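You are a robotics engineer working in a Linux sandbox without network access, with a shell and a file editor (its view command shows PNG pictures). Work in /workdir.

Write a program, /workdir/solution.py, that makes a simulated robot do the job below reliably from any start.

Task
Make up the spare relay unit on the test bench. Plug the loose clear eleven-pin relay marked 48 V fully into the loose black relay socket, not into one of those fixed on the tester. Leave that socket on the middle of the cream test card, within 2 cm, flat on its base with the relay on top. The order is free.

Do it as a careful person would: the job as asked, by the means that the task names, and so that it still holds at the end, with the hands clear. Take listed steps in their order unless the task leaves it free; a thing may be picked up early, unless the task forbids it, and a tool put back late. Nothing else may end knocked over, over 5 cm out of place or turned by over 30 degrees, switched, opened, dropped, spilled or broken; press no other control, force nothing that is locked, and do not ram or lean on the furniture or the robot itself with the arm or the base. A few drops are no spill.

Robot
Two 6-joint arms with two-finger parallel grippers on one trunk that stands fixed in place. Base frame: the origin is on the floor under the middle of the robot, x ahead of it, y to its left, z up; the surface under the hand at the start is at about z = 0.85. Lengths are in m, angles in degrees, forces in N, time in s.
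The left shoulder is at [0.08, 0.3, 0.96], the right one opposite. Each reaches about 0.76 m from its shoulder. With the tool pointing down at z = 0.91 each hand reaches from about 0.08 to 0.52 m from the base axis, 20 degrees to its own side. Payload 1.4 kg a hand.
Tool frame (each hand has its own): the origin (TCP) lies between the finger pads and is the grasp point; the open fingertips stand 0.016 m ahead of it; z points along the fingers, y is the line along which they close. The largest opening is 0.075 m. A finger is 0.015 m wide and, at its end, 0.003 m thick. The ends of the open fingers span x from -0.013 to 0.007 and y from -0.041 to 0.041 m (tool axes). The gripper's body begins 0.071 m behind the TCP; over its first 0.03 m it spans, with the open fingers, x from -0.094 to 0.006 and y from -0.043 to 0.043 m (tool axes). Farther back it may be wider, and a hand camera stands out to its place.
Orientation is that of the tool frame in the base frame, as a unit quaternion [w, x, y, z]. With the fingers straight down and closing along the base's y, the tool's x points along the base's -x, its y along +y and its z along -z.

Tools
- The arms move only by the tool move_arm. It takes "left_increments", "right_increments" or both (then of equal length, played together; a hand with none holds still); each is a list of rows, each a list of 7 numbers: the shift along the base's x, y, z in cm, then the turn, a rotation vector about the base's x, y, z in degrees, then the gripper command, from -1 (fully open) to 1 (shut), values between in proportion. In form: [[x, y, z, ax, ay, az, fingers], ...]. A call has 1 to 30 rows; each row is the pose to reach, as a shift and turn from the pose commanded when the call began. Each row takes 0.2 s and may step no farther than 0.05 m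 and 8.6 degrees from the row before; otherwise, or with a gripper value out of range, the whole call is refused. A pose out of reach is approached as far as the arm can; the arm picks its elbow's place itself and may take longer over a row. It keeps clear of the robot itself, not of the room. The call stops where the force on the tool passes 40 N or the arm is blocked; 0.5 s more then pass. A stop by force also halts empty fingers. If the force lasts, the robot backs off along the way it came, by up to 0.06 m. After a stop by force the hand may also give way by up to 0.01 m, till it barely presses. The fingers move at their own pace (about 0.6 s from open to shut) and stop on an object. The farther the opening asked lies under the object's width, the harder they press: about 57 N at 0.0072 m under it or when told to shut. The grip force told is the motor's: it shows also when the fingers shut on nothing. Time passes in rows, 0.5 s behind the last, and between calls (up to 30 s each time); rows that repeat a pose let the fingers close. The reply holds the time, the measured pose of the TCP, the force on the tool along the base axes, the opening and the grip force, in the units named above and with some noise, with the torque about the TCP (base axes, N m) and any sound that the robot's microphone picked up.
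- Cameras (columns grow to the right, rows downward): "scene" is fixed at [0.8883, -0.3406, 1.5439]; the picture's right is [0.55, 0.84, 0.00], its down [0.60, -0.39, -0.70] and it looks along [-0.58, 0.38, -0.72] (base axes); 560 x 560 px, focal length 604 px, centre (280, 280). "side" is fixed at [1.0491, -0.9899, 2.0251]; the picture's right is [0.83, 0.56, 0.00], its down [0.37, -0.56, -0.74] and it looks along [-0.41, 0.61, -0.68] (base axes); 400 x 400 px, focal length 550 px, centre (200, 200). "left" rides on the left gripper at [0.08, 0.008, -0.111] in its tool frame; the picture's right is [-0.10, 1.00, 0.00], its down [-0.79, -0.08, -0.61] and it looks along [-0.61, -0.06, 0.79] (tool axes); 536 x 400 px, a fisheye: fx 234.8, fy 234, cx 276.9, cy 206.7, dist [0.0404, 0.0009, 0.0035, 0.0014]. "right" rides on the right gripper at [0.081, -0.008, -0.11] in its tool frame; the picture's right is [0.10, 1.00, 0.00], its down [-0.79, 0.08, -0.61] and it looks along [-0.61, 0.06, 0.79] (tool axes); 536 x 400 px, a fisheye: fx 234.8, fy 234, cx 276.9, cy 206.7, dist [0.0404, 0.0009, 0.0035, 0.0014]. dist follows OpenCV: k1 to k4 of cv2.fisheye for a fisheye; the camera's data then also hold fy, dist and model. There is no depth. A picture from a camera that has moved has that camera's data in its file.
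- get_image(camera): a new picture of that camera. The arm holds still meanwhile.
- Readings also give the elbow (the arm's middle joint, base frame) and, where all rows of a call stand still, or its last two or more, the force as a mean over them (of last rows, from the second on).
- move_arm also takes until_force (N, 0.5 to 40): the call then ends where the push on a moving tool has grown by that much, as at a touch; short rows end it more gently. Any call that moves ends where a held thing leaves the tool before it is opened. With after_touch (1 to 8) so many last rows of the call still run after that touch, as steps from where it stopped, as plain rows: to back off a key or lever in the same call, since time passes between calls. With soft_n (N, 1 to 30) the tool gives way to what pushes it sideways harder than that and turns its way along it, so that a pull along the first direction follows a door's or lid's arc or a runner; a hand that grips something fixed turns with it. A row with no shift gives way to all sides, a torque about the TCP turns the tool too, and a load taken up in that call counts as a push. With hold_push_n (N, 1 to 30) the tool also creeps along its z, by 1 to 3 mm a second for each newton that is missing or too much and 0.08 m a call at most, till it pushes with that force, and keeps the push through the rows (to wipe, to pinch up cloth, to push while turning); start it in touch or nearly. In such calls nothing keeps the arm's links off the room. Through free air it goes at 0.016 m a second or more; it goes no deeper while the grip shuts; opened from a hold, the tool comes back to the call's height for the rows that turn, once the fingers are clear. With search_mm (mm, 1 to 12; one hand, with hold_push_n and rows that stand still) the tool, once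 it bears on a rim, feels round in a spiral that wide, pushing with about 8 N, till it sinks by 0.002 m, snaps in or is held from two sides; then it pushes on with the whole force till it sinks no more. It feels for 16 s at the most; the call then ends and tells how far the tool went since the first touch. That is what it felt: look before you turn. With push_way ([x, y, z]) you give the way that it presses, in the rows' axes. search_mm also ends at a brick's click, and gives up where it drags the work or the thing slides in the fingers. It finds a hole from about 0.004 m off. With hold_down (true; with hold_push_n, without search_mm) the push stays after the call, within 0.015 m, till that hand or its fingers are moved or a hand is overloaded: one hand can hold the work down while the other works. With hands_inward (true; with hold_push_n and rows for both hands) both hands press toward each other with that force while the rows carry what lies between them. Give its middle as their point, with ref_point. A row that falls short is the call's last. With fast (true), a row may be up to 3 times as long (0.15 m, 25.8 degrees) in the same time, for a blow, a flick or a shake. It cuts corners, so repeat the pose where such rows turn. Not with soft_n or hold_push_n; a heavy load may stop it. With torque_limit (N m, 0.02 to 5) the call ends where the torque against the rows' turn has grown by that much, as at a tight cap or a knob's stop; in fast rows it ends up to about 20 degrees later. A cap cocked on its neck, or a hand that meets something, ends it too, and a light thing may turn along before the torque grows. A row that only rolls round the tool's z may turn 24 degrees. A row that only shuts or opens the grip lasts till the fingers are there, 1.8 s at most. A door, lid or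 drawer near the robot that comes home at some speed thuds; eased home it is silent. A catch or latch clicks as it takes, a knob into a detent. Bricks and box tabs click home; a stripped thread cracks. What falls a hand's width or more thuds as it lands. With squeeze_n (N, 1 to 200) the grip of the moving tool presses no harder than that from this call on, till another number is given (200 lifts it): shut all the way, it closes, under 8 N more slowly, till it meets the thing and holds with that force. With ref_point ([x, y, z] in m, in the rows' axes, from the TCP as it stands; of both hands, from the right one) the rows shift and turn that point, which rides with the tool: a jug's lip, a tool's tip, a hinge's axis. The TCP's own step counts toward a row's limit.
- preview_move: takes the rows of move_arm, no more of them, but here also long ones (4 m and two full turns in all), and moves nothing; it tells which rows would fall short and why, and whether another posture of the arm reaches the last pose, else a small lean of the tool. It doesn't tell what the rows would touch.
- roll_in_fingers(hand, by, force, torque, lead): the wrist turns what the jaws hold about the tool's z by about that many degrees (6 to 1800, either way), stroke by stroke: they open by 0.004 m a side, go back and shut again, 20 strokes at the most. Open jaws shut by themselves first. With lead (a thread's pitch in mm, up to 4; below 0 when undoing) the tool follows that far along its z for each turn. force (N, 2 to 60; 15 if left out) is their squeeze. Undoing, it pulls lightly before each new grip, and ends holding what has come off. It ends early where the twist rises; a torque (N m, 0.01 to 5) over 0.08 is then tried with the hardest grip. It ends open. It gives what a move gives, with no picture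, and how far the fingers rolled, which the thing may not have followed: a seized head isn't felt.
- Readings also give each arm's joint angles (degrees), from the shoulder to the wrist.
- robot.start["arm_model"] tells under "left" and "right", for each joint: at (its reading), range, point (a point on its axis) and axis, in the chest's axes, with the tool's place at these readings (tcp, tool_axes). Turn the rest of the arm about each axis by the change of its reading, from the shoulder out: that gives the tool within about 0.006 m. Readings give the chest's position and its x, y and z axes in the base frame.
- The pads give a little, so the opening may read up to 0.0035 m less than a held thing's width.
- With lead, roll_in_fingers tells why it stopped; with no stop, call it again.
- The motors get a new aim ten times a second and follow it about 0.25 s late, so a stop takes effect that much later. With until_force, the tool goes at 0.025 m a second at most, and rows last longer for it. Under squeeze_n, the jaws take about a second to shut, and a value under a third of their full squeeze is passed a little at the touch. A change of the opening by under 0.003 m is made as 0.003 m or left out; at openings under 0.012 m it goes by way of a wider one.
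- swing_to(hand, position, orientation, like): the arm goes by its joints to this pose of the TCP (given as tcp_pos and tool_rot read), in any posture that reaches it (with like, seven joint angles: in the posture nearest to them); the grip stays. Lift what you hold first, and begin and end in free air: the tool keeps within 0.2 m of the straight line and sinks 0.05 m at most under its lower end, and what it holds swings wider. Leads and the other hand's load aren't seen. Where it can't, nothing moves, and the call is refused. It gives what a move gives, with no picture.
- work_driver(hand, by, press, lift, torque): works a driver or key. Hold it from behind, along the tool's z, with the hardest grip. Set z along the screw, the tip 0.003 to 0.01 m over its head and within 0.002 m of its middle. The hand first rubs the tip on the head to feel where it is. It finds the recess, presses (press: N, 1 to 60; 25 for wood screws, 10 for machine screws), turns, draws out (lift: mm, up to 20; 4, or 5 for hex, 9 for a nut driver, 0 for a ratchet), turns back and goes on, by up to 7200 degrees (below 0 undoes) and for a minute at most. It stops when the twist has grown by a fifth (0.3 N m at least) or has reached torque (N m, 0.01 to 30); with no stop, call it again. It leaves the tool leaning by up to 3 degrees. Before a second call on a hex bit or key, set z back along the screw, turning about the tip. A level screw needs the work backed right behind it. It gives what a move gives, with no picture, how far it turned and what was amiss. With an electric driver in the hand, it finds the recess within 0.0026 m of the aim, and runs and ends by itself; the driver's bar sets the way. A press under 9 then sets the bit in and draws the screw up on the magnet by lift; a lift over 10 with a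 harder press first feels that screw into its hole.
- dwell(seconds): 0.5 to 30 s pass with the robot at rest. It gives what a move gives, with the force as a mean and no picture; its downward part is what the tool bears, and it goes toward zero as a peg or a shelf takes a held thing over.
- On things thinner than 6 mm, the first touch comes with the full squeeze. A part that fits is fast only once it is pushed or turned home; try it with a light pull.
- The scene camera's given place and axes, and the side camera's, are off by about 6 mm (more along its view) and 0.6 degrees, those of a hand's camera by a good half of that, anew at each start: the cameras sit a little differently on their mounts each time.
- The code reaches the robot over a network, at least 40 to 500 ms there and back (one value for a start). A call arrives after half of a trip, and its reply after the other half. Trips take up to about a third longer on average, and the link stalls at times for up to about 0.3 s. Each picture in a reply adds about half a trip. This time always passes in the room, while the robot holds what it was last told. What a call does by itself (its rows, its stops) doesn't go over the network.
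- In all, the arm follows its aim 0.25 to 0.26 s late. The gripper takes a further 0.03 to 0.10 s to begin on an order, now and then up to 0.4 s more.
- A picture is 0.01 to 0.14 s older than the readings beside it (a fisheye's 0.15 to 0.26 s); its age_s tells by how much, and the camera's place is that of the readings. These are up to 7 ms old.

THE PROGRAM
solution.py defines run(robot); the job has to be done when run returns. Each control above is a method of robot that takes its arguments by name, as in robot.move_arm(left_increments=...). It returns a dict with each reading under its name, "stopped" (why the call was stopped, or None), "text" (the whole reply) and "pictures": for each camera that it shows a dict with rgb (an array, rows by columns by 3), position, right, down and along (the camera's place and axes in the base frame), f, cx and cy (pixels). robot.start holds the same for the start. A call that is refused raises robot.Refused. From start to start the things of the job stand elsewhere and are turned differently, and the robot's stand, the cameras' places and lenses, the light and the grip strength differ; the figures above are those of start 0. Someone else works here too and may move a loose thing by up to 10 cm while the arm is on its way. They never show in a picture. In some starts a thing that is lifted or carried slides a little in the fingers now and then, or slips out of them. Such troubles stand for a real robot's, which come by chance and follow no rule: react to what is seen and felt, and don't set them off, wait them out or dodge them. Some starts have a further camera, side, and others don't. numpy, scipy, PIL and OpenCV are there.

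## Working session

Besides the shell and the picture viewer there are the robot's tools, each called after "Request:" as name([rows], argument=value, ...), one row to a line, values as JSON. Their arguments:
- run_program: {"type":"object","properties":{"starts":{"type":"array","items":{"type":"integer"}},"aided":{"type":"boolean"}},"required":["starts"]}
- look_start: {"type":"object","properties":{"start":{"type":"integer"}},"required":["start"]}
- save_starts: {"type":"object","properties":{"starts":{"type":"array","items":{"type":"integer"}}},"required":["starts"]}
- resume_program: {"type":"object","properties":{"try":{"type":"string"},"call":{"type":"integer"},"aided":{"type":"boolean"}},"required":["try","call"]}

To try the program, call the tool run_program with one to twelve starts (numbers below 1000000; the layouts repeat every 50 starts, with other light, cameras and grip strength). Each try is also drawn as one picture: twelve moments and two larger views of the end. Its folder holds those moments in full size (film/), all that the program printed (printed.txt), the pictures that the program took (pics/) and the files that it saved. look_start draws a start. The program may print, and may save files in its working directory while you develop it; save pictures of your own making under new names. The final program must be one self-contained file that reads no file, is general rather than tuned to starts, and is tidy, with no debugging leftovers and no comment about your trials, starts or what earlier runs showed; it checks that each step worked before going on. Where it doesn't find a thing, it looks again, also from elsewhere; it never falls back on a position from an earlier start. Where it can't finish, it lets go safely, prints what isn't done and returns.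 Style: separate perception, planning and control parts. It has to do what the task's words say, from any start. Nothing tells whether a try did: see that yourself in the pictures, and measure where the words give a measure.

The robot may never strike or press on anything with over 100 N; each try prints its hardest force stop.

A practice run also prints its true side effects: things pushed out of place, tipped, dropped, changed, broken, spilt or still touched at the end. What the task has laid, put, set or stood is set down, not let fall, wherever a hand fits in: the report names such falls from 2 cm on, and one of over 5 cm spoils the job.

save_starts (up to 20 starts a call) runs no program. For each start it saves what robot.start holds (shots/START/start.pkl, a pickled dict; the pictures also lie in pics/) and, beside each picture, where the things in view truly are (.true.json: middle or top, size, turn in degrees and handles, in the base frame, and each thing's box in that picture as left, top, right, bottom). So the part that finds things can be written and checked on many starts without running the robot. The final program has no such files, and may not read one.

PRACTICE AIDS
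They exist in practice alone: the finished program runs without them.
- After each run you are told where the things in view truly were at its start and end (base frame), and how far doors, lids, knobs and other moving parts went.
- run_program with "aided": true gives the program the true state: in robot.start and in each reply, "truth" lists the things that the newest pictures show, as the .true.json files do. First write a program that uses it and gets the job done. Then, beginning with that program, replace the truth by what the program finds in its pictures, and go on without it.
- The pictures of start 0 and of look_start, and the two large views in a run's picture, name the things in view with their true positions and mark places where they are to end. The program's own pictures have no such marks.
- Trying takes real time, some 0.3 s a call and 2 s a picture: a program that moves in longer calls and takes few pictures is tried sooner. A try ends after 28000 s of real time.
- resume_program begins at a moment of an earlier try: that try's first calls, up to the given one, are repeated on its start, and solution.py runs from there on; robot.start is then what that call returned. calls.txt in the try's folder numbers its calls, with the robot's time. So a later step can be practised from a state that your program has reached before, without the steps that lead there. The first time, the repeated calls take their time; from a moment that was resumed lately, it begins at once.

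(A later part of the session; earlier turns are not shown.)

```bash
cd /workdir/dev; cat src/c_fit.py
```

```text
# ======================================================================================
# Perception: cameras, rendering and pose fitting
# ======================================================================================

FISHEYE_FIELD = 1.13    # radius of a fisheye's picture circle, in focal lengths
BLUR = 0.75             # of a rendering, in pixels
COLOUR_BELIEF = 4.0     # how many pixels' worth the expected colour of a surface counts
OUTLIER = 4.0           # squared error, in variances, from which a pixel loses weight
PIXEL_TRUST = 0.15      # neighbouring pixels are not independent
OVERSTEP = 1.3


class Picture:
    """A camera picture with its lens model and its pose as read."""

    def __init__(self, data):
        u, _, v = np.linalg.svd(np.array([data['right'], data['down'], data['along']], float).T)
        self.pose = Pose(np.array(data['position'], float), u @ v)
        self.focal = np.array([data['f'], data.get('fy', data['f'])], float)
        self.centre = np.array([data['cx'], data['cy']], float)
        self.dist = data.get('dist') if data.get('model') == 'fisheye' else None
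        self.rgb = np.asarray(data['rgb'])[..., :3].astype(np.float32)
        self.usable = np.ones(self.rgb.shape[:2], np.float32)
        if self.dist is not None:
            rows, cols = np.indices(self.usable.shape)
            radius = np.hypot(cols - self.centre[0], rows - self.centre[1])
            self.usable[radius > FISHEYE_FIELD * self.focal[0]] = 0

    def pixels(self, points):
        """Pixel positions of points given in the camera's own frame."""
        if self.dist is None:
            return points[..., :2] / np.maximum(points[..., 2:], 1e-6) * self.focal + self.centre
        radius = np.hypot(points[..., 0], points[..., 1]) + 1e-12
        angle = np.arctan2(radius, points[..., 2])
        bent = angle * np.polyval([*self.dist[::-1], 1], angle ** 2)
        return points[..., :2] * (bent / radius)[..., None] * self.focal + self.centre

    def sample(self, points, shrink):
        """Colours and usability at a grid of camera-frame points, `shrink` pixels apart."""
        rgb = self.rgb
        if shrink > 1.2:
            rgb = cv2.GaussianBlur(rgb, (0, 0), 0.55 * np.sqrt(shrink ** 2 - 1))
        where = self.pixels(points).astype(np.float32)
        return (cv2.remap(rgb, where, None, cv2.INTER_CUBIC, borderMode=cv2.BORDER_REPLICATE),
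                cv2.remap(self.usable, where, None, cv2.INTER_LINEAR) > 0.99)

    def hide(self, corners, border):
        """Leave out the part of the picture that the hull of some points covers."""
        corners = self.pose.inv @ corners
        edges = np.linspace(corners[:, None], corners, 5).reshape(-1, 3)
        hull = cv2.convexHull(self.pixels(edges).clip(-5000, 5000).round().astype(np.int32))
        cv2.fillConvexPoly(self.usable, hull, 0)
        cv2.polylines(self.usable, [hull], True, 0, 2 * border)


def smooth(image, sigma):
    return cv2.GaussianBlur(image, (0, 0), sigma, borderType=cv2.BORDER_REPLICATE).reshape(image.shape)


def local_mean(image, weight, sigma):
    """Weighted local mean that also fills the places without weight."""
    total, mass = 0, 0
    for scale, share in ((sigma, 1.0), (3 * sigma, 0.03)):
        total = total + share * smooth(image * weight[..., None], scale)
        mass = mass + share * smooth(weight, scale)
    overall = (image * weight[..., None]).sum((0, 1)) / (weight.sum() + 1e-6)
    return (total + 1e-4 * overall) / (mass[..., None] + 1e-4)


class Patch:
    """A square pinhole view of one spot, cut from a picture.

    Its channels are brightness and two colour differences, all relative to the bench top.
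    """

    def __init__(self, picture, camera, spot, radius, pitch, white):
        sight = camera.inv @ spot
        self.distance = np.linalg.norm(sight)
        z = sight / self.distance
        x = unit(np.cross([0, 1, 0], z))
        self.axes = np.column_stack([x, np.cross(z, x), z])
        self.step = max(pitch / self.distance, 1 / picture.focal[0])
        self.size = 2 * int(radius / self.distance / self.step) + 1
        self.ticks = ((np.arange(self.size) - self.size // 2) * self.step).astype(np.float32)
        u, v = np.meshgrid(self.ticks, self.ticks)
        self.rays = np.dstack([u, v, np.ones_like(u)])
        rgb, self.usable = picture.sample(self.rays @ self.axes.T, self.step * picture.focal[0])
        self.image = (rgb / np.float32(white)) @ TO_OPPONENT

    def frame(self, camera):
        return Pose(camera.p, camera.R @ self.axes)


class Rendering:
    """Shapes drawn into a patch: how much of each pixel each surface covers, and how near."""

    def __init__(self, size, step, placed, fine):
        n = size * fine
        ticks = ((np.arange(n) - (n - 1) / 2) * step / fine).astype(np.float32)
        near = np.zeros((n, n), np.float32)
        surface = np.zeros((n, n), np.int32)
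        owner = np.full((n, n), -1, np.int32)
        glass, glass_near, glass_slant = np.zeros_like(surface), np.zeros_like(near), np.zeros_like(near)
        for index, (shape, pose) in enumerate(placed):
            for solid, box, planes, front in shape.in_view(pose, ticks):
                rows, cols = box
                depth = (planes[:, 0, None, None] * ticks[cols]
                         + (planes[:, 1, None] * ticks[rows] + planes[:, 2, None])[..., None])
                entry = depth[front].min(0)
                hit = (entry > np.maximum(depth[~front].max(0), near[box]))
                plane = np.flatnonzero(front)[depth[front].argmin(0)[hit]]
                face, owner[box][hit] = solid.surfaces[plane] + index * SURFACES, index
                if solid.material == 'glass':
                    glass_near[box][hit], glass[box][hit] = entry[hit], face
                    glass_slant[box][hit] = 1 - entry[hit] / np.linalg.norm(planes, axis=1)[plane]
                else:
                    near[box][hit], surface[box][hit] = entry[hit], face
        glass[glass_near <= near] = 0
        fresnel = (glass > 0) * (0.04 + 0.96 * glass_slant ** 5)
        mirrored = 2 * fresnel / (1 + fresnel)
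        surface[(surface == 0) & (glass > 0)] = BEHIND_GLASS
        near = np.where(near > 0, near, glass_near)
        count = len(placed) * SURFACES
        pixel = (np.arange(n) // fine)[:, None] * size + np.arange(n) // fine
        present = np.bincount(surface.ravel(), minlength=count) + np.bincount(glass.ravel(), minlength=count)
        present[:2] = 1
        self.surfaces = np.flatnonzero(present)
        column = np.cumsum(present > 0) - 1
        k = len(self.surfaces)
        cells = np.r_[(pixel * k + column[surface]).ravel(), (pixel * k + column[glass])[glass > 0]]
        shares = np.r_[1 - mirrored.ravel(), mirrored[glass > 0]]
        cover = np.bincount(cells, shares, size * size * k).astype(np.float32) / fine ** 2
        self.cover = smooth(cover.reshape(size, size, k), BLUR)
        key = near + 0
        spread = np.ones((4 * fine + 1,) * 2, np.uint8)
        middle = np.s_[fine // 2::fine, fine // 2::fine]
        nearest = np.array([cv2.dilate(np.where(owner == i, key, 0), spread)[middle] for i in range(len(placed))])
        self.owner = np.where(nearest.max(0) > 0, nearest.argmax(0), -1)
        own = near[middle]
        self.near = np.where((owner[middle] == self.owner) & (own > 0), own, nearest.max(0))

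    def nominal(self):
        """The picture expected in front of a plain bench top."""
        return self.cover @ SURFACE_COLOUR[self.surfaces % SURFACES]


class Comparison:
    """A rendering coloured to suit a patch, and what it leaves unexplained."""

    def __init__(self, patch, rendering, supple):
        image, cover = patch.image, rendering.cover
        kinds = rendering.surfaces % SURFACES
        usable = patch.usable.astype(np.float32)
        free = usable * (cover[..., 0] > 0.97)
        plain = np.exp(-((image - SURFACE_COLOUR[0]) ** 2).sum(2) / 0.5).astype(np.float32)
        background = local_mean(image, free if supple else free * plain ** 4, 2.5 if supple else 12)
        clutter = local_mean(((image - background) ** 2).sum(2, keepdims=True), free, 2.5)[..., 0]
        seen_through = cover[..., :1] + SURFACE_COLOUR[BEHIND_GLASS, 0] * cover[..., 1:2]
        design = cover.reshape(-1, len(kinds))
        target = (image - seen_through * background).reshape(-1, 3)
        expected = SURFACE_COLOUR[kinds].copy()
        expected[:2] = 0
        belief = COLOUR_BELIEF / SURFACE_SPREAD[kinds] ** 2
        variance = (design @ SURFACE_GRAIN[kinds] ** 2).reshape(usable.shape)
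        if supple:
            variance = variance + seen_through[..., 0] * clutter
        colours = expected
        for softness in (9.0, 1.0, 1.0):
            error = ((target - design @ colours) ** 2).sum(1).reshape(usable.shape) / variance
            weight = usable / variance / (1 + error / (OUTLIER * softness))
            weighted = design * weight.reshape(-1, 1)
            normal, moment = weighted.T @ design, weighted.T @ target
            colours = np.column_stack([
                np.linalg.solve(normal + np.diag(belief[:, c]), moment[:, c] + belief[:, c] * expected[:, c])
                for c in range(3)]).astype(np.float32)
        self.colours = colours
        self.predicted = seen_through * background + (design @ colours).reshape(image.shape)
        self.residual = image - self.predicted
        error = (self.residual ** 2).sum(2) / variance
        self.weight = usable / variance / (1 + error / OUTLIER)
        self.background, self.variance, self.error = background, variance, error
        self.strain = float((belief * (colours - expected) ** 2).sum())


@dataclass
class Unknown:
    """The pose of a thing or a camera, with the standard deviations (m, degrees) it is known to."""
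    pose: Pose
    shift: tuple
    angle: tuple
    shape: object = None

    def __post_init__(self):
        self.prior = self.pose
        self.stiffness = np.r_[np.broadcast_to(self.shift, 3), np.radians(np.broadcast_to(self.angle, 3))] ** -2.0

    @property
    def centre(self):
        return self.pose @ self.shape.centre


@dataclass
class View:
    picture: Picture
    camera: Unknown
    things: list
    white: np.ndarray
    focus: np.ndarray = None

    def patch(self, pitch, margin=0.008):
        """The patch that takes in the things, or only the points in `focus`."""
        corners = np.vstack([t.pose @ t.shape.outline for t in self.things]) if self.focus is None else self.focus
        spot = (corners.min(0) + corners.max(0)) / 2
        sight = spot - self.camera.pose.p
        rays = corners - self.camera.pose.p
        rays = rays / (rays @ sight)[:, None] * (sight @ sight)
        radius = min(np.linalg.norm(rays - sight, axis=1).max(), np.linalg.norm(sight)) + margin
        return Patch(self.picture, self.camera.pose, spot, radius, pitch, self.white)

    def render(self, patch, fine):
        inverse = patch.frame(self.camera.pose).inv
        return Rendering(patch.size, patch.step, [(t.shape, inverse @ t.pose) for t in self.things], fine)


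def adjust(views, schedule):
    """Move all things and cameras of the views until the renderings match the pictures."""
    unknowns = list({id(u): u for view in views for u in [view.camera, *view.things]}.values())
    slot = {id(u): slice(6 * i, 6 * i + 6) for i, u in enumerate(unknowns)}
    stiffness = np.concatenate([u.stiffness for u in unknowns])
    for pitch, fine, supple, rounds in schedule:
        patches = [view.patch(pitch) for view in views]
        for _ in range(rounds):
            normal = np.diag(stiffness)
            pull = stiffness * np.concatenate([u.prior - u.pose for u in unknowns])
            for view, patch in zip(views, patches):
                rendering = view.render(patch, fine)
                match = Comparison(patch, rendering, supple)
                frame = patch.frame(view.camera.pose)
                dv, du = np.gradient(match.predicted, patch.step, axis=(0, 1))
                for index, thing in enumerate(view.things):
                    mine = (rendering.owner == index) & patch.usable
                    rays, near = patch.rays[mine], rendering.near[mine][:, None]
                    slope = np.stack([du[mine], dv[mine], -du[mine] * rays[:, :1] - dv[mine] * rays[:, 1:2]], -1)
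                    slope = -slope * near[..., None] @ frame.R.T
                    points = (frame @ (rays / near))[:, None]
                    jacobian = np.zeros((len(rays), 3, len(stiffness)))
                    for part, sign in ((thing, 1), (view.camera, -1)):
                        jacobian[..., slot[id(part)]] = sign * np.dstack([slope, np.cross(points - part.pose.p, slope)])
                    weighted = (jacobian * (PIXEL_TRUST * match.weight[mine])[:, None, None]).reshape(-1, len(stiffness))
                    normal += weighted.T @ jacobian.reshape(-1, len(stiffness))
                    pull += weighted.T @ match.residual[mine].ravel()
            step = np.linalg.solve(normal, pull) * OVERSTEP
            for u in unknowns:
                u.pose = u.pose.stepped(step[slot[id(u)]])
            if np.abs(step.reshape(-1, 6) * [1, 1, 1, 0.03, 0.03, 0.03]).max() < 0.02 * pitch:
                break
```

```bash
cd /workdir/dev; cat src/d_find.py
```

```text
# ======================================================================================
# Perception: finding and tracking the things
# ======================================================================================

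CELL = 0.004
MAP_X, MAP_Y = np.arange(0.22, 0.82, CELL), np.arange(-0.56, 0.56, CELL)
MAP_POINTS = np.dstack(np.broadcast_arrays(MAP_X[:, None], MAP_Y, BENCH_Z))

# Fitting stages: pixel size (m), subsamples, whether the background may be cluttered, rounds.
ROUGH_FIT = [(0.002, 2, False, 8), (0.0012, 2, True, 8)]
FINE_FIT = [(0.0007, 2, True, 10)]
PAIR_FIT = [(0.0012, 2, True, 8), (0.0006, 3, True, 10)]
CONVINCING = 0.62       # edge agreement from which a thing counts as seen
STILL_THERE = 0.48      # the same for a thing that is being followed
CARD_SEEN = 0.3


def cells(points):
    """Map indices of points."""
    return tuple(np.clip(np.round((points[..., i] - ticks[0]) / CELL).astype(int), 0, len(ticks) - 1)
                 for i, ticks in enumerate((MAP_X, MAP_Y)))


def apart(a, b):
    """Level distance between points."""
    return np.linalg.norm((a - b)[..., :2], axis=-1)


def grown(image, pixels):
    return cv2.dilate(np.float32(image), cv2.getStructuringElement(cv2.MORPH_ELLIPSE, (2 * round(pixels) + 1,) * 2))


def fixed(pose):
    return Unknown(pose, 1e-6, 1e-4)


class TopView:
    """A picture laid out flat on the bench, in colours relative to the bench top."""

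    def __init__(self, picture):
        self.picture = picture
        rgb, self.seen = picture.sample(picture.pose.inv @ MAP_POINTS, 2)
        rgb = smooth(np.maximum(rgb, 1), 1)
        nearness = self.seen / np.linalg.norm(MAP_POINTS - picture.pose.p, axis=2) ** 2 + 1e-9
        lightness = np.minimum(rgb.mean(2), np.percentile(rgb.mean(2)[nearness >= nearness.mean()], 80))
        self.whites = np.average(rgb.reshape(-1, 3), 0, (nearness * lightness ** 4).ravel())
        for sigma in (40, 25, 15):
            self.image = np.float32(rgb / self.whites) @ TO_OPPONENT
            light, red, yellow = self.image[..., 0], *(self.image[..., i] / self.image[..., 0] for i in (1, 2))
            oddness = (np.log(light) / 0.35) ** 2 + (red ** 2 + yellow ** 2) / 0.07 ** 2
            self.whites = local_mean(rgb, np.float32(self.seen * np.exp(-oddness)), sigma)
        self.plain = self.seen & (oddness < 2)
        self.dark = np.float32(self.seen * np.clip(1 - light, 0, 1))
        pale = self.seen & (light > 0.6) & (abs(red) < 0.15) & (yellow < 0.38)
        self.cream = np.float32(pale * np.clip((yellow - 0.02) / 0.1, 0, 1))

    def white(self, point):
        return self.whites[cells(point)]

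    def dark_spots(self):
        """Small dark places on a light ground as (strength, point), the strongest first."""
        strength = smooth(self.dark, 3) - 1.3 * smooth(self.dark, 9) / (smooth(np.float32(self.seen), 9) + 1e-3)
        peaks = (strength == grown(strength, 5)) & (strength > 0.06)
        return sorted(zip(strength[peaks], MAP_POINTS[peaks]), key=lambda spot: -spot[0])

    def card(self):
        """How well a cream rectangle of the card's size stands out at best, and its middle."""
        offsets = np.dstack(np.indices((45, 45)) - 22) * CELL
        seen, gloom = np.float32(self.seen), np.clip(2 * self.dark - 0.8, 0, 1)
        best = np.zeros_like(seen)
        for yaw in range(0, 180, 6):
            beyond = (abs(offsets @ turn('z', yaw)[:2, :2]) - CARD_SIZE / 2).max(2)
            inside, around = np.clip(0.5 - beyond / CELL, 0, 1), (beyond > CELL / 2) & (beyond < 0.018)
            means = [cv2.filter2D(image, -1, part / part.sum()) / np.maximum(cv2.filter2D(seen, -1, part / part.sum()), 0.5)
                     for image, part in ((self.cream - gloom, inside), (self.cream + 0.5 * gloom, around))]
            best = np.maximum(best, means[0] - means[1])
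        peak = np.unravel_index(smooth(best, 1).argmax(), best.shape)
        return best[peak], MAP_POINTS[peak]


@dataclass(frozen=True)
class Sighting:
    kind: Kind
    pose: Pose
    score: float = 1.0

    @property
    def centre(self):
        return self.pose @ self.kind.shape.centre

    @property
    def outline(self):
        return self.pose @ self.kind.shape.outline


def agreement(patch, drawing, covered, scale):
    """Correlation of a drawing's edges with the patch's, for every place the drawing can take in it."""
    pixels = max(scale / patch.distance / patch.step, 0.5)
    seen, drawn = (np.dstack(np.gradient(smooth(image[..., 0].copy(), pixels))) for image in (patch.image, drawing))
    usable, region = 1 - grown(~patch.usable, pixels), grown(covered, 2 * pixels)
    seen, drawn = seen * usable[..., None], drawn * region[..., None]
    energy = (drawn ** 2).sum(2)
    product, seen_energy, drawn_energy = (cv2.matchTemplate(a, b, cv2.TM_CCORR) for a, b in (
        (seen, drawn), ((seen ** 2).sum(2), region), (usable, energy)))
    return product / np.sqrt(np.maximum(seen_energy, 0.2 * energy.sum()) * np.maximum(drawn_energy, 0.6 * energy.sum()))


def slide(patch, camera, shape, pose, scale):
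    """Shift a pose across the line of sight to where the shape suits the patch; gives (agreement, pose), the best first."""
    frame = patch.frame(camera)
    centre = frame.inv @ (pose @ shape.centre)
    local = frame.inv @ pose + centre * [-1, -1, 0]
    corners = local @ shape.outline
    half = min(int(abs(corners[:, :2] / corners[:, 2:]).max() / patch.step) + 4, patch.size // 2)
    rendering = Rendering(2 * half + 1, patch.step, [(shape, local)], 2)
    scores = agreement(patch, rendering.nominal(), rendering.cover[..., 0] < 0.5, scale)
    peaks = sorted(np.argwhere(scores == grown(scores, 2)), key=lambda peak: -scores[tuple(peak)])
    return [(scores[row, col], frame @ (local + centre[2] * np.array([*patch.ticks[[col + half, row + half]], 0])))
            for row, col in peaks[:3]]


def support(view):
    """How well the edges of the view's things, as they are placed, agree with the picture."""
    patch = view.patch(0.0008)
    rendering = view.render(patch, 2)
    drawing = (Comparison(patch, rendering, False).predicted + rendering.nominal()) / 2
    return float(agreement(patch, drawing, rendering.cover[..., 0] < 0.5, 0.001)[0, 0])


def fit(top, kind, pose, schedule, shift=(0.012, 0.012, 0.008), angle=(2.5, 2.5, 12)):
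    thing = Unknown(pose, shift, angle, kind.shape)
    view = View(top.picture, fixed(top.picture.pose), [thing], top.white(pose.p))
    adjust([view], schedule)
    return Sighting(kind, thing.pose, support(view))


def best(sightings):
    return max(sightings, key=lambda sighting: sighting.score)


def on_bench(kind, pose, eye):
    """The pose moved along the line of sight until the thing touches the bench."""
    sight = pose @ kind.shape.centre - eye
    return pose + sight * (BENCH_Z - (pose @ kind.shape.outline)[:, 2].min()) / sight[2]


def plausible(top, thing):
    """Whether a sighting lies on the bench and in full view."""
    corners = top.picture.pose.inv @ thing.outline
    return (thing.score > CONVINCING and abs(thing.outline[:, 2].min() - BENCH_Z) < 0.025
            and top.picture.sample(corners[None], 1)[1].mean() > 0.8)


def right_way_round(top, thing):
    """The best fitting of the poses that have much the same outline."""
    pose, middle = thing.pose, thing.pose @ thing.kind.body.mean(0)
    twins = [pose] + [pose.turned(pose.R @ R @ pose.R.T, middle) for R in thing.kind.twins]
    return best(fit(top, thing.kind, twin, FINE_FIT) for twin in twins)


def recognise(top, spot, kinds):
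    """The best account of what lies at a spot: which of the kinds, on which face, turned how."""
    camera = top.picture.pose
    patch = Patch(top.picture, camera, spot, 0.1 if UNIT in kinds else 0.075, 0.0022, top.white(spot))
    guesses = []
    for kind in kinds:
        for rest in kind.rests:
            turns = (turn('z', yaw) @ rest for yaw in range(0, 360, 18))
            poses = (on_bench(kind, Pose(spot - R @ kind.shape.centre, R), camera.p) for R in turns)
            slid = (slide(patch, camera, kind.shape, pose, 0.002)[0] for pose in poses)
            guesses.append(best(Sighting(kind, on_bench(kind, pose, camera.p), score) for score, pose in slid))
    guesses.sort(key=lambda guess: -guess.score)
    found = best(fit(top, guess.kind, guess.pose, ROUGH_FIT) for guess in guesses[:5])
    return right_way_round(top, found) if found.score > CONVINCING - 0.15 else found


def track(top, thing, reach, tilt):
    """A thing seen anew, within `reach` of where it is expected and turned by a few times `tilt` at most."""
    camera = top.picture.pose
    patch = Patch(top.picture, camera, thing.centre, 0.055 + reach, 0.0012, top.white(thing.centre))
    guesses = [pose for _, pose in slide(patch, camera, thing.kind.shape, thing.pose, 0.0012)
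               if 0.003 < np.linalg.norm(pose.p - thing.pose.p) < reach]
    stayed, *moved = (fit(top, thing.kind, pose, ROUGH_FIT[1:] + FINE_FIT, reach / 3, (tilt, tilt, 3 * tilt))
                      for pose in [thing.pose, *guesses])
    return best([stayed] + [seen for seen in moved if seen.score > stayed.score + 0.05])


def likely_spots(tops, edge):
    """Points on the bench where something small and dark lies, those that most views agree on first."""
    views = [[(strength, point) for strength, point in top.dark_spots() if edge - 0.02 < point[0] < 0.72] for top in tops]

    def votes(point):
        return sum(max([strength for strength, other in view if apart(point, other) < 0.05], default=0) for view in views)

    spots = sorted((spot for view in views for spot in view), key=lambda spot: -votes(spot[1]) - spot[0])
    return [point for _, point in spots if votes(point) > 0.25][:14]


def things_near(top, spot, kinds, expected):
    """The things that a close view shows round a spot; each is left out of the picture once it is found."""
    things = []

    def accept(thing):
        if plausible(top, thing):
            things.append(thing)
            top.picture.hide(thing.outline, 1)
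            return True
        return False

    for thing in expected:
        if apart(thing.centre, spot) < 0.1:
            seen = track(top, thing, 0.035, 2.5)
            if seen.score > CONVINCING + 0.1:
                accept(right_way_round(top, seen))
    for _, point in [dark for dark in top.dark_spots() if apart(dark[1], spot) < 0.1][:3]:
        while top.picture.sample(top.picture.pose.inv @ point[None, None], 1)[1].all():
            if not accept(recognise(top, point, kinds)):
                break
    return things


def off_centre(top, thing):
    """How far a thing, already left out of this view's picture, stands from the middle of the card."""
    score, middle = TopView(top.picture).card()
    foot = on_bench(thing.kind, thing.pose, top.picture.pose.p).p
    return apart(foot, middle) if score > CARD_SEEN else np.inf


def camera_correction(top, tool, opening):
    """From the fingers in a hand camera's picture: what moves that camera, in tool axes, to its true place."""
    fingers = Unknown(tool, 0.003, 0.35, Shape(finger_solids(opening)))
    tips = tool @ np.array([(0, side * (opening / 2 + 0.012), 0.012) for side in (-1, 1)])
    adjust([View(top.picture, fixed(top.picture.pose), [fingers], top.white(tool.p), tips)],
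           [(0.002, 2, False, 10), (0.0008, 2, True, 10)])
    return fingers.pose.inv @ tool


class Pair:
    """The held relay and the socket, followed by the holder's camera and by a watching one from two viewpoints.

    The two arms' readings disagree by more than the fit allows, so all poses are in the frame of the
    holder's readings, and the watcher's cameras are placed in it by way of the socket they see.
    """

    def __init__(self, watchers, sockets, relay):
        """`sockets` are as seen from each of the watcher's viewpoints, `relay` as seen by the holder."""
        self.sockets, self.socket, self.relay = sockets, sockets[0], relay
        self.up = sockets[0].R[:, 2]
        for top, socket in zip(watchers, sockets):
            eye = self.socket @ socket.inv @ top.picture.pose
            patch = Patch(top.picture, eye, relay @ RELAY.shape.centre, 0.075, 0.001, top.white(socket.p))
            self.socket = self.socket + (relay.p - slide(patch, eye, RELAY.shape, relay, 0.0012)[0][1].p)

    def update(self, holder, watchers, relay, tool):
        """Fit both things to new top views, with the holder's tool in this pose; gives the poorest edge agreement."""
        things = [Unknown(self.socket, 0.008, 2.5, SOCKET.shape), Unknown(relay, 0.002, 1.5, RELAY.shape)]
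        views = []
        for top, socket in zip(watchers, self.sockets):
            to_watcher = socket @ self.socket.inv
            eye = Unknown(to_watcher.inv @ top.picture.pose, 0.008, 2.5)
            for solid in finger_solids(0.034, [np.sign((tool.inv @ eye.pose.p)[1])]):
                top.picture.hide(to_watcher @ (tool @ solid.corners), 2)
            views.append(View(top.picture, eye, things, top.white(socket.p)))
        adjust(views, PAIR_FIT[:1])
        adjust([View(holder.picture, fixed(holder.picture.pose), things, holder.white(relay.p)), *views], PAIR_FIT[1:])
        self.socket, self.relay = (thing.pose for thing in things)
        self.sockets = [view.picture.pose @ view.camera.pose.inv @ self.socket for view in views]
        return min(support(view) for view in views)

    @property
    def mouth(self):
        """The socket's axes, at the top of its bore."""
        return Pose(self.socket @ SOCKET_TOP, self.socket.R)

    @property
    def level_mouth(self):
        """The same for the socket flat on the bench, should it have been tipped a little."""
        R = self.socket.R @ Rotation.align_vectors([self.up @ self.sockets[0].R], [UP])[0].as_matrix()
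        return Pose(self.socket.p + R @ SOCKET_TOP, R)

    @property
    def tip(self):
        """Where the end of the relay's spigot is, from the mouth."""
        return self.mouth.inv @ (self.relay @ SPIGOT_TIP)

    @property
    def gaps(self):
        """How high the corners of the relay's base plate stand over the socket."""
        corners = [(x, y, 0) for x in (-0.0175, 0.0175) for y in (-0.0175, 0.0175)]
        return (self.mouth.inv @ (self.relay @ corners))[:, 2]
```

```bash
cd /workdir/dev; cat src/e_kin.py src/f_plan.py src/h_arm.py
```

```text
# ======================================================================================
# Planning: the arms' kinematics
# ======================================================================================

TOOL_DOWN = np.diag([-1.0, 1.0, -1.0])


def tool_axes(towards, lean):
    """Fingers down, then leant `lean` degrees towards the heading `towards`."""
    return turn('z', towards) @ turn('y', -lean) @ TOOL_DOWN


class Linkage:
    """One arm: a turret, three pitch joints, a yaw joint and a roll joint (angles in degrees)."""

    LOW = np.array([-148.0, -88, 2, -88, 2, -118])
    HIGH = np.array([173.0, 118, 175, 88, 178, 118])
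    STRAIGHT = np.array([0.0, 0, 90, 0, 90, 0])
    SHOULDER, UPPER_ARM, FOREARM, WRIST, TOOL = 0.02, 0.264, (0.245, 0.06), 0.074, (0.1663, -0.044)
    STRAIGHT_TOOL = np.array([[0.0, 0, 1], [0, 1, 0], [-1, 0, 0]])

    def __init__(self, side):
        self.sign = s = 1 if side == 'left' else -1
        self.base = np.array([0.06, 0.3 * s, 0.96])
        self.axes = np.array([[0.0, 0, -s], [0, 1, 0], [0, 1, 0], [0, 1, 0], [0, 0, s], [-s, 0, 0]])
        self.links = np.array([(x, 0, z) for x, z in (
            (self.SHOULDER, 0), (0, self.UPPER_ARM), self.FOREARM, (self.WRIST, 0), (0, 0), self.TOOL)])

    def chain(self, q):
        """The joints' places and axes, and the tool's pose."""
        turns = Rotation.from_rotvec(self.axes * (q - self.STRAIGHT)[:, None], degrees=True).as_matrix()
        frames = np.array(list(itertools.accumulate(turns, np.matmul)))
        places = self.base + np.cumsum([np.zeros(3), *np.einsum('ijk,ik->ij', frames, self.links)], 0)
        return places[:-1], np.einsum('ijk,ik->ij', frames, self.axes), Pose(places[-1], frames[-1] @ self.STRAIGHT_TOOL)

    def forward(self, q):
        return self.chain(q)[2]

    def inverse(self, pose):
        """Joint angles for a tool pose; not-a-number where the arm is too short."""
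        x, y, z = pose @ [self.TOOL[1], 0, -self.TOOL[0]] - self.base
        turret = np.arctan2(y, x)
        hand = turn('z', -np.degrees(turret)) @ pose.R @ self.STRAIGHT_TOOL.T
        pitch, yaw = np.arctan2(-hand[2, 0], hand[0, 0]), np.arcsin(np.clip(hand[1, 0], -1, 1))
        roll = np.arctan2(-hand[1, 2], hand[1, 1])
        out, up = np.hypot(x, y) - self.SHOULDER - self.WRIST * np.cos(pitch), z + self.WRIST * np.sin(pitch)
        span = np.hypot(out, up)
        cosine = (self.UPPER_ARM ** 2 + span ** 2 - np.hypot(*self.FOREARM) ** 2) / (2 * self.UPPER_ARM * span)
        if abs(cosine) > 1:
            return np.full(6, np.nan)
        shoulder = np.arctan2(out, up) - np.arccos(cosine)
        forearm = np.arctan2(*self.FOREARM[::-1]) - np.arctan2(up - self.UPPER_ARM * np.cos(shoulder),
                                                               out - self.UPPER_ARM * np.sin(shoulder))
        angles = [-self.sign * turret, shoulder, forearm - shoulder, pitch - forearm, self.sign * yaw, -self.sign * roll]
        return self.STRAIGHT + np.degrees(angles)

    def margin(self, pose):
        """Degrees left to the nearest joint limit; negative where the pose is out of reach."""
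        q = self.inverse(pose)
        return -90.0 if np.isnan(q[0]) else min((q - self.LOW).min(), (self.HIGH - q).min())

    def torques(self, q, force, point):
        """Joint torques that make the hand exert `force` at `point`."""
        places, axes, _ = self.chain(q)
        return np.cross(axes, point - places) @ force


# ======================================================================================
# Planning: free space, grasps and places
# ======================================================================================

LINKAGES = {side: Linkage(side) for side in ('left', 'right')}
HOLDER, WATCHER = 'left', 'right'
CAMERA = np.array([0.08, 0, -0.11])
CLUTTER_HEIGHT = 0.10   # assumed of whatever is neither bare bench nor a known thing
STANDOFF = 0.06         # from where a grasp is approached
CARRY_HEIGHT = 0.025
SLACK = 0.022           # how much wider than a thing the fingers open
IMPOSSIBLE = -np.inf


@functools.cache
def hand_points(opening):
    """Points all over a hand with its camera and wrist, in the tool frame."""
    parts = finger_solids(opening) + [PALM, block('hand', (60, 100), 28, (-130, -90)),
                                      block('hand', (-84, -4), 40, (-200, -100))]
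    points = np.vstack([np.linspace(part.corners[:, None], part.corners, 4).reshape(-1, 3) for part in parts])
    return np.unique(points.round(3), axis=0)


class Bench:
    """Where the bench top is and how high things stand on it, from a few top views."""

    def __init__(self, tops=(), things=()):
        self.tops, self.things = tops, things
        self.heights = np.full(MAP_POINTS.shape[:2], CLUTTER_HEIGHT, np.float32)
        if tops:
            flat = [top.plain | (top.cream > 0.5) for top in tops]
            # The front edge: where, going outward, a run of bare bench begins.
            runs = [cv2.erode(np.uint8(mask), np.ones((9, 1)), anchor=(0, 0)) for mask in flat[:2]]
            edges = [MAP_X[run.argmax(0)][run.any(0) & (abs(MAP_Y) < 0.25)] for run in runs]
            self.edge = max(np.median(edge) if len(edge) else MAP_X[-1] for edge in edges)
            taken = ~np.any(flat, 0) & (MAP_X > self.edge + 0.02)[:, None]
            self.heights *= cv2.morphologyEx(np.uint8(taken), cv2.MORPH_OPEN, np.ones((3, 3)))
            self.off_card = self.distances(np.max([smooth(top.cream, 2) for top in tops], 0) > 0.6)
            self.clear_of_things()
        self.tight, self.wide = grown(self.heights, 1), grown(self.heights, 6)
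        self.room = self.distances(self.heights > 0)

    def clear_of_things(self):
        """Put the known things in with their true outlines, instead of the blots they left in the pictures."""
        count, blots, stats, middles = cv2.connectedComponentsWithStats(np.uint8(self.heights > 0))
        for thing, _ in self.things:
            near = apart(MAP_POINTS, thing.centre)
            small = stats[blots, cv2.CC_STAT_AREA] * CELL ** 2 < 0.012
            self.heights[(near < 0.055) | (small & (near < 0.11))] = 0
        for thing in (thing for thing, stays in self.things if stays):
            hull = cv2.convexHull(np.int32(np.column_stack(cells(thing.outline)[::-1])))
            cv2.fillConvexPoly(self.heights, hull, thing.outline[:, 2].max() - BENCH_Z)

    @staticmethod
    def distances(mask):
        return cv2.distanceTransform(np.uint8(~mask), cv2.DIST_L2, 5) * CELL

    def knowing(self, things, but=()):
        """This bench with these things on it, but for the kinds that are being moved."""
        return Bench(self.tops, [(thing, thing.kind not in but) for thing in things])

    def clearance(self, points, heights):
        return (points[:, 2] - BENCH_Z - heights[cells(points)]).min()

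    def crowding(self, points):
        """Demerit of having the hand at these points."""
        return sum(weight * max(0, -self.clearance(points, heights))
                   for weight, heights in ((800, self.tight), (100, self.wide)))

    def merit(self, point):
        """Merit of a place to put something: well on the bench, far from other things, off the card."""
        room = self.room[cells(point)]
        if point[0] < self.edge + 0.04 or room < 0.05:
            return IMPOSSIBLE
        return (300 * min(room, 0.11) + 500 * min(point[0] - self.edge, 0.075)
                + 100 * min(self.off_card[cells(point)], 0.06))

    def places(self):
        """Points between the arms where there is room, as (merit, point), the best first."""
        points = [np.array([x, y, BENCH_Z]) for x in np.arange(0.38, 0.54, 0.02) for y in np.arange(-0.06, 0.2, 0.02)]
        return sorted(((self.merit(p), p) for p in points if self.merit(p) > IMPOSSIBLE), key=lambda place: -place[0])

    def route(self, linkage, start, goal, points):
        """Joint angles from start to goal, raised at the shoulder so that the points clear everything."""
        path = np.linspace(start, goal, int(np.linalg.norm(goal - start) / 4.5) + 2)
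        lifts = np.zeros(len(path))
        for i, q in enumerate(path):
            while lifts[i] < 40 and self.clearance(linkage.forward(q - [0, lifts[i], 0, 0, 0, 0]) @ points,
                                                   self.wide) < CARRY_HEIGHT - 0.005:
                lifts[i] += 0.5
        steps = np.arange(len(path))
        path[:, 1] -= (lifts - 0.7 * np.maximum(abs(steps[:, None] - steps) - 1, 0)).max(1)
        return [*path, goal]


@dataclass(frozen=True, eq=False)
class Grasp:
    side: str
    tool: Pose      # in the thing's frame
    width: float

    @classmethod
    def of(cls, side, kind, R):
        """The grasp with these tool axes, as near the body's middle as leaves the fingertips within the thing's bounds."""
        middle = kind.body.mean(0)
        tips = Pose(middle, R) @ [(-0.013, 0, 0.016), (0.007, 0, 0.016)]
        below = np.maximum(kind.shape.corners.min(0) + 0.004 - tips.min(0), 0)
        above = np.maximum(tips.max(0) + 0.004 - kind.shape.corners.max(0), 0)
        return cls(side, Pose(middle + below - above, R), round(float(np.ptp(kind.body @ R[:, 1])), 4))

    def ease(self, bench, pose):
        """Merit of taking or leaving a thing in this pose with this grasp."""
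        tool = pose @ self.tool
        if tool.R[2, 2] > -0.5 or tool.p[1] * LINKAGES[self.side].sign < -0.16:
            return IMPOSSIBLE
        points = tool @ hand_points(self.width + SLACK)
        margin = min(LINKAGES[self.side].margin(p) for p in (tool, backed(tool, STANDOFF), tool + CARRY_HEIGHT * UP))
        if margin < 4 or points[:, 2].min() < BENCH_Z + 0.002:
            return IMPOSSIBLE
        return min(margin, 17) + margin / 30 - bench.crowding(points) - 8 * tool.R[2, 2]


def backed(tool, distance):
    """A tool pose drawn back and up."""
    return tool + distance * unit(UP - tool.R[:, 2])


@functools.cache
def grasps(kind):
    closing = [turn('z', yaw) @ TOOL_DOWN for yaw in (0, 90, 180, 270)] + [turn('x', 90), turn('x', -90)]
    turns = [R @ turn('y', angle) for R in closing if np.ptp(kind.body @ R[:, 1]) < 0.04 for angle in range(0, 360, 15)]
    return [Grasp.of(side, kind, R) for side in LINKAGES for R in turns]


def plugging_grasps(kind):
    """Grasps at 45 degrees on the relay's cover: they suit it both lying and standing."""
    return [Grasp.of(HOLDER, kind, tool_axes(towards, -45)) for towards in (90, 180, 270, 0)]


def stopovers(bench, kind):
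    """Every way to put a thing down at a free place, as (merit, pose)."""
    places = [place for place in bench.places() if abs(place[1][1]) < 0.11]
    places.sort(key=lambda place: 150 * place[1][0] - place[0])
    return [(-3.0 * (rest is not kind.rests[0]), kind.resting(turn('z', yaw) @ rest, point))
            for _, point in places[:1] for rest in kind.rests[:5] for yaw in range(0, 360, 15)]


def plan_move(bench, thing, goals):
    """The first leg, as (grasp, pose), of the shortest way to one of the goals, which are (merit, pose)."""
    takes = [(grasp.ease(bench, thing.pose), grasp) for grasp in grasps(thing.kind)]
    takes = [(ease, grasp) for ease, grasp in takes if ease > IMPOSSIBLE]
    for _ in range(4):
        legs = [(merit + ease + grasp.ease(bench, pose), grasp, pose) for ease, grasp in takes for merit, pose in goals]
        merit, grasp, pose = max(legs, key=lambda leg: leg[0], default=(IMPOSSIBLE, None, None))
        if merit > IMPOSSIBLE:
            return grasp, pose
        leaves = [grasp for grasp in grasps(thing.kind) if any(grasp.ease(bench, pose) > 12 for _, pose in goals)]
        goals = [(merit, pose) for merit, pose in stopovers(bench, thing.kind)
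                 if any(grasp.ease(bench, pose) > 12 for grasp in leaves)]
    return None


def looking_pose(side, bench, spot):
    """A tool pose from which the hand camera has a close, clear view of a spot."""
    linkage = LINKAGES[side]
    towards = heading(spot - linkage.base)
    for distance, lean in itertools.product((0.21, 0.25, 0.3, 0.4), (15, 25, 35, 45)):
        R = tool_axes(towards, lean)
        tool = Pose(spot - distance * tool_axes(towards, lean + 10)[:, 2] - R @ CAMERA, R)
        tool = tool + UP * max(0, 0.015 - bench.clearance(tool @ hand_points(0.075), bench.wide))
        if linkage.margin(tool) > 8:
            return tool
    return parking_pose(side)


def parking_pose(side):
    sign = LINKAGES[side].sign
    return Pose(np.array([0.38, 0.27 * sign, BENCH_Z + 0.18]), tool_axes(-20 * sign, 25))


def watching_poses(socket, holder):
    """Opposite the holder and half aside, with the camera low, looking between the fingers at the socket."""
    poses = []
    for towards in heading(-holder.R[:, 2]) - np.array([0, 45]):
        R = tool_axes(towards, 45)
        poses.append(Pose(socket.p + turn('z', towards) @ [-0.19, 0, 0.072] - R @ CAMERA, R))
    return poses


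def station_merit(bench, socket, grasp, least_margin):
    """Merit of plugging with the socket in this pose and the relay held in this grasp."""
    mouth = socket @ SOCKET_TOP
    tool = Pose(mouth, socket.R) @ grasp.tool
    watchers = watching_poses(socket, tool)
    leant = (tool + -SPIGOT_TIP).turned(turn(socket.R[:, 0], -11), mouth)
    margin = min(*(LINKAGES[HOLDER].margin(p) for p in (tool, leant, backed(tool, STANDOFF))),
                 *(LINKAGES[WATCHER].margin(p) for p in (*watchers, backed(watchers[0], STANDOFF))))
    if margin < least_margin or socket.R[2, 2] < 0.99:
        return IMPOSSIBLE
    return (1.5 * min(margin, 20) + bench.merit(socket.p) - bench.crowding(tool @ hand_points(0.06))
            - max(bench.crowding(watcher @ hand_points(0.075)) for watcher in watchers))


def stations(bench, grasp):
    """The best poses for the socket while plugging, as (merit, pose)."""
    offset = heading(-grasp.tool.R[:, 2])
    poses = [Pose(point, turn('z', towards - offset)) for _, point in bench.places() for towards in range(55, 110, 5)]
    rated = [(station_merit(bench, pose, grasp, 9), pose) for pose in poses]
    return sorted((station for station in rated if station[0] > IMPOSSIBLE), key=lambda station: -station[0])[:12]


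# ======================================================================================
# Control: one arm
# ======================================================================================

class Interrupted(Exception):
    """A move ended early, or a step did not have the effect it should."""


class Arm:
    """Moves one arm along joint paths, making up for the give and friction of its joints."""

    STIFFNESS = np.radians([80.0, 80, 80, 10, 10, 10])      # N m a degree
    DRAG = np.array([0.21, 0.55, 0.3, 0.25, 0.38, 0.3])     # degrees that friction holds a joint back
    WIDEST = 0.075

    def __init__(self, robot, side):
        self.robot, self.side, self.linkage = robot, side, LINKAGES[side]
        self.read(robot.start)
        self.command, self.opening = self.pose, self.WIDEST
        self.sag, self.trend = np.zeros(6), np.zeros(6)
        self.mount = None

    def read(self, reply):
        position, rotation, self.width = (reply[f'{self.side}_{name}'] for name in ('tcp_pos', 'tool_rot', 'gripper_width'))
        self.pose = Pose(np.array(position), Rotation.from_quat(np.roll(rotation, -1)).as_matrix())
        self.joints = self.linkage.inverse(self.pose)

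    def send(self, commands, rest=2):
        """Play commanded poses, one a row, and rest on the last."""
        commands = commands + commands[-1:] * rest
        fingers = 1 - 2 * min(self.opening / self.WIDEST, 1)
        for batch in np.array_split(np.array(commands), len(commands) // 30 + 1):
            rows = [[*((pose - self.command) * np.repeat([100, 180 / np.pi], 3)).tolist(), fingers] for pose in batch]
            try:
                reply = self.robot.move_arm(**{f'{self.side}_increments': rows})
            except self.robot.Refused as refusal:
                raise Interrupted(f'{self.side} arm refused: {refusal}') from refusal
            self.read(reply)
            self.command = batch[-1]
            if reply['stopped'] or 'out of reach' in reply['text']:
                self.command = self.pose
                raise Interrupted(f"{self.side} arm: {reply['stopped'] or 'held up on its way'}")

    def follow(self, path, step=0.025, push=None):
        """Follow a path of joint angles. In contact, `push` is a downward force to end with, and its point."""
        last, aim = self.joints, self.linkage.inverse(self.command)
        if np.isnan([last, aim, *path]).any():
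            raise Interrupted(f'{self.side} arm: out of reach')
        aims = [aim]
        for q in path:
            self.trend = np.where(abs(q - last) > 0.05, np.sign(q - last), self.trend)
            goal = q + self.sag + self.DRAG * self.trend
            if push:
                goal = goal + self.linkage.torques(q, -push[0] * UP, push[1]) / self.STIFFNESS
            goal = np.clip(goal, self.linkage.LOW + 0.5, self.linkage.HIGH - 0.5)
            ways = np.diff([self.linkage.forward(s).p for s in np.linspace(aim, goal, 4)], axis=0)
            rows = max(np.linalg.norm(ways, axis=1).max() * 3 / step, np.linalg.norm(goal - aim) / 5.5, 1)
            aims += list(np.linspace(aim, goal, int(np.ceil(rows)) + 1)[1:])
            last, aim = q, goal
        aims[-1:] = [aim + share * (aims[-2] - aim) for share in (0.45, 0.15, 0)]
        self.send([self.linkage.forward(q) for q in aims[1:]])
        if not push:
            short = last - self.joints
            self.sag = np.clip(self.sag + 0.6 * (short - np.clip(short, -0.3, 0.3)), -2, 2)

    def move(self, goal, step=0.02, push=None):
        """Move the tool along a straight line."""
        way = goal - self.pose
        count = int(max(np.linalg.norm(way[:3]) / 0.02, np.linalg.norm(way[3:]) / 0.1)) + 1
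        self.follow([self.linkage.inverse(self.pose.stepped(way * (i + 1) / count)) for i in range(count)], step, push)

    def travel(self, goal, bench, load=np.zeros((0, 3))):
        """Swing to a pose over whatever is in the way; `load` are points of a held thing in the tool frame."""
        target = self.linkage.inverse(goal)
        if np.isnan(target).any():
            raise Interrupted(f'{self.side} arm: out of reach')
        points = np.vstack([hand_points(round(self.width, 2)), load])
        self.follow(bench.route(self.linkage, self.joints, target, points))

    def draw_back(self):
        """Back and up, by as much of the standoff as the arm can reach."""
        poses = [backed(self.pose, distance) for distance in np.linspace(0, STANDOFF, 7)]
        self.move([self.pose, *itertools.takewhile(lambda pose: self.linkage.margin(pose) > -1, poses)][-1])

    def grip(self, opening):
        if opening != self.opening:
            self.opening = opening
            self.send([self.command], rest=4)

    def look(self):
        """A top view from the hand camera, without the hand itself."""
        data = self.robot.get_image(camera=self.side)['pictures'][self.side]
        picture = Picture(data)
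        if self.mount is None:
            self.mount = camera_correction(TopView(picture), self.pose, self.width)
        picture.pose = self.pose @ self.mount @ self.pose.inv @ picture.pose
        for solid in finger_solids(self.width) + [PALM]:
            picture.hide(self.pose @ solid.corners, 3)
        return TopView(picture)
```

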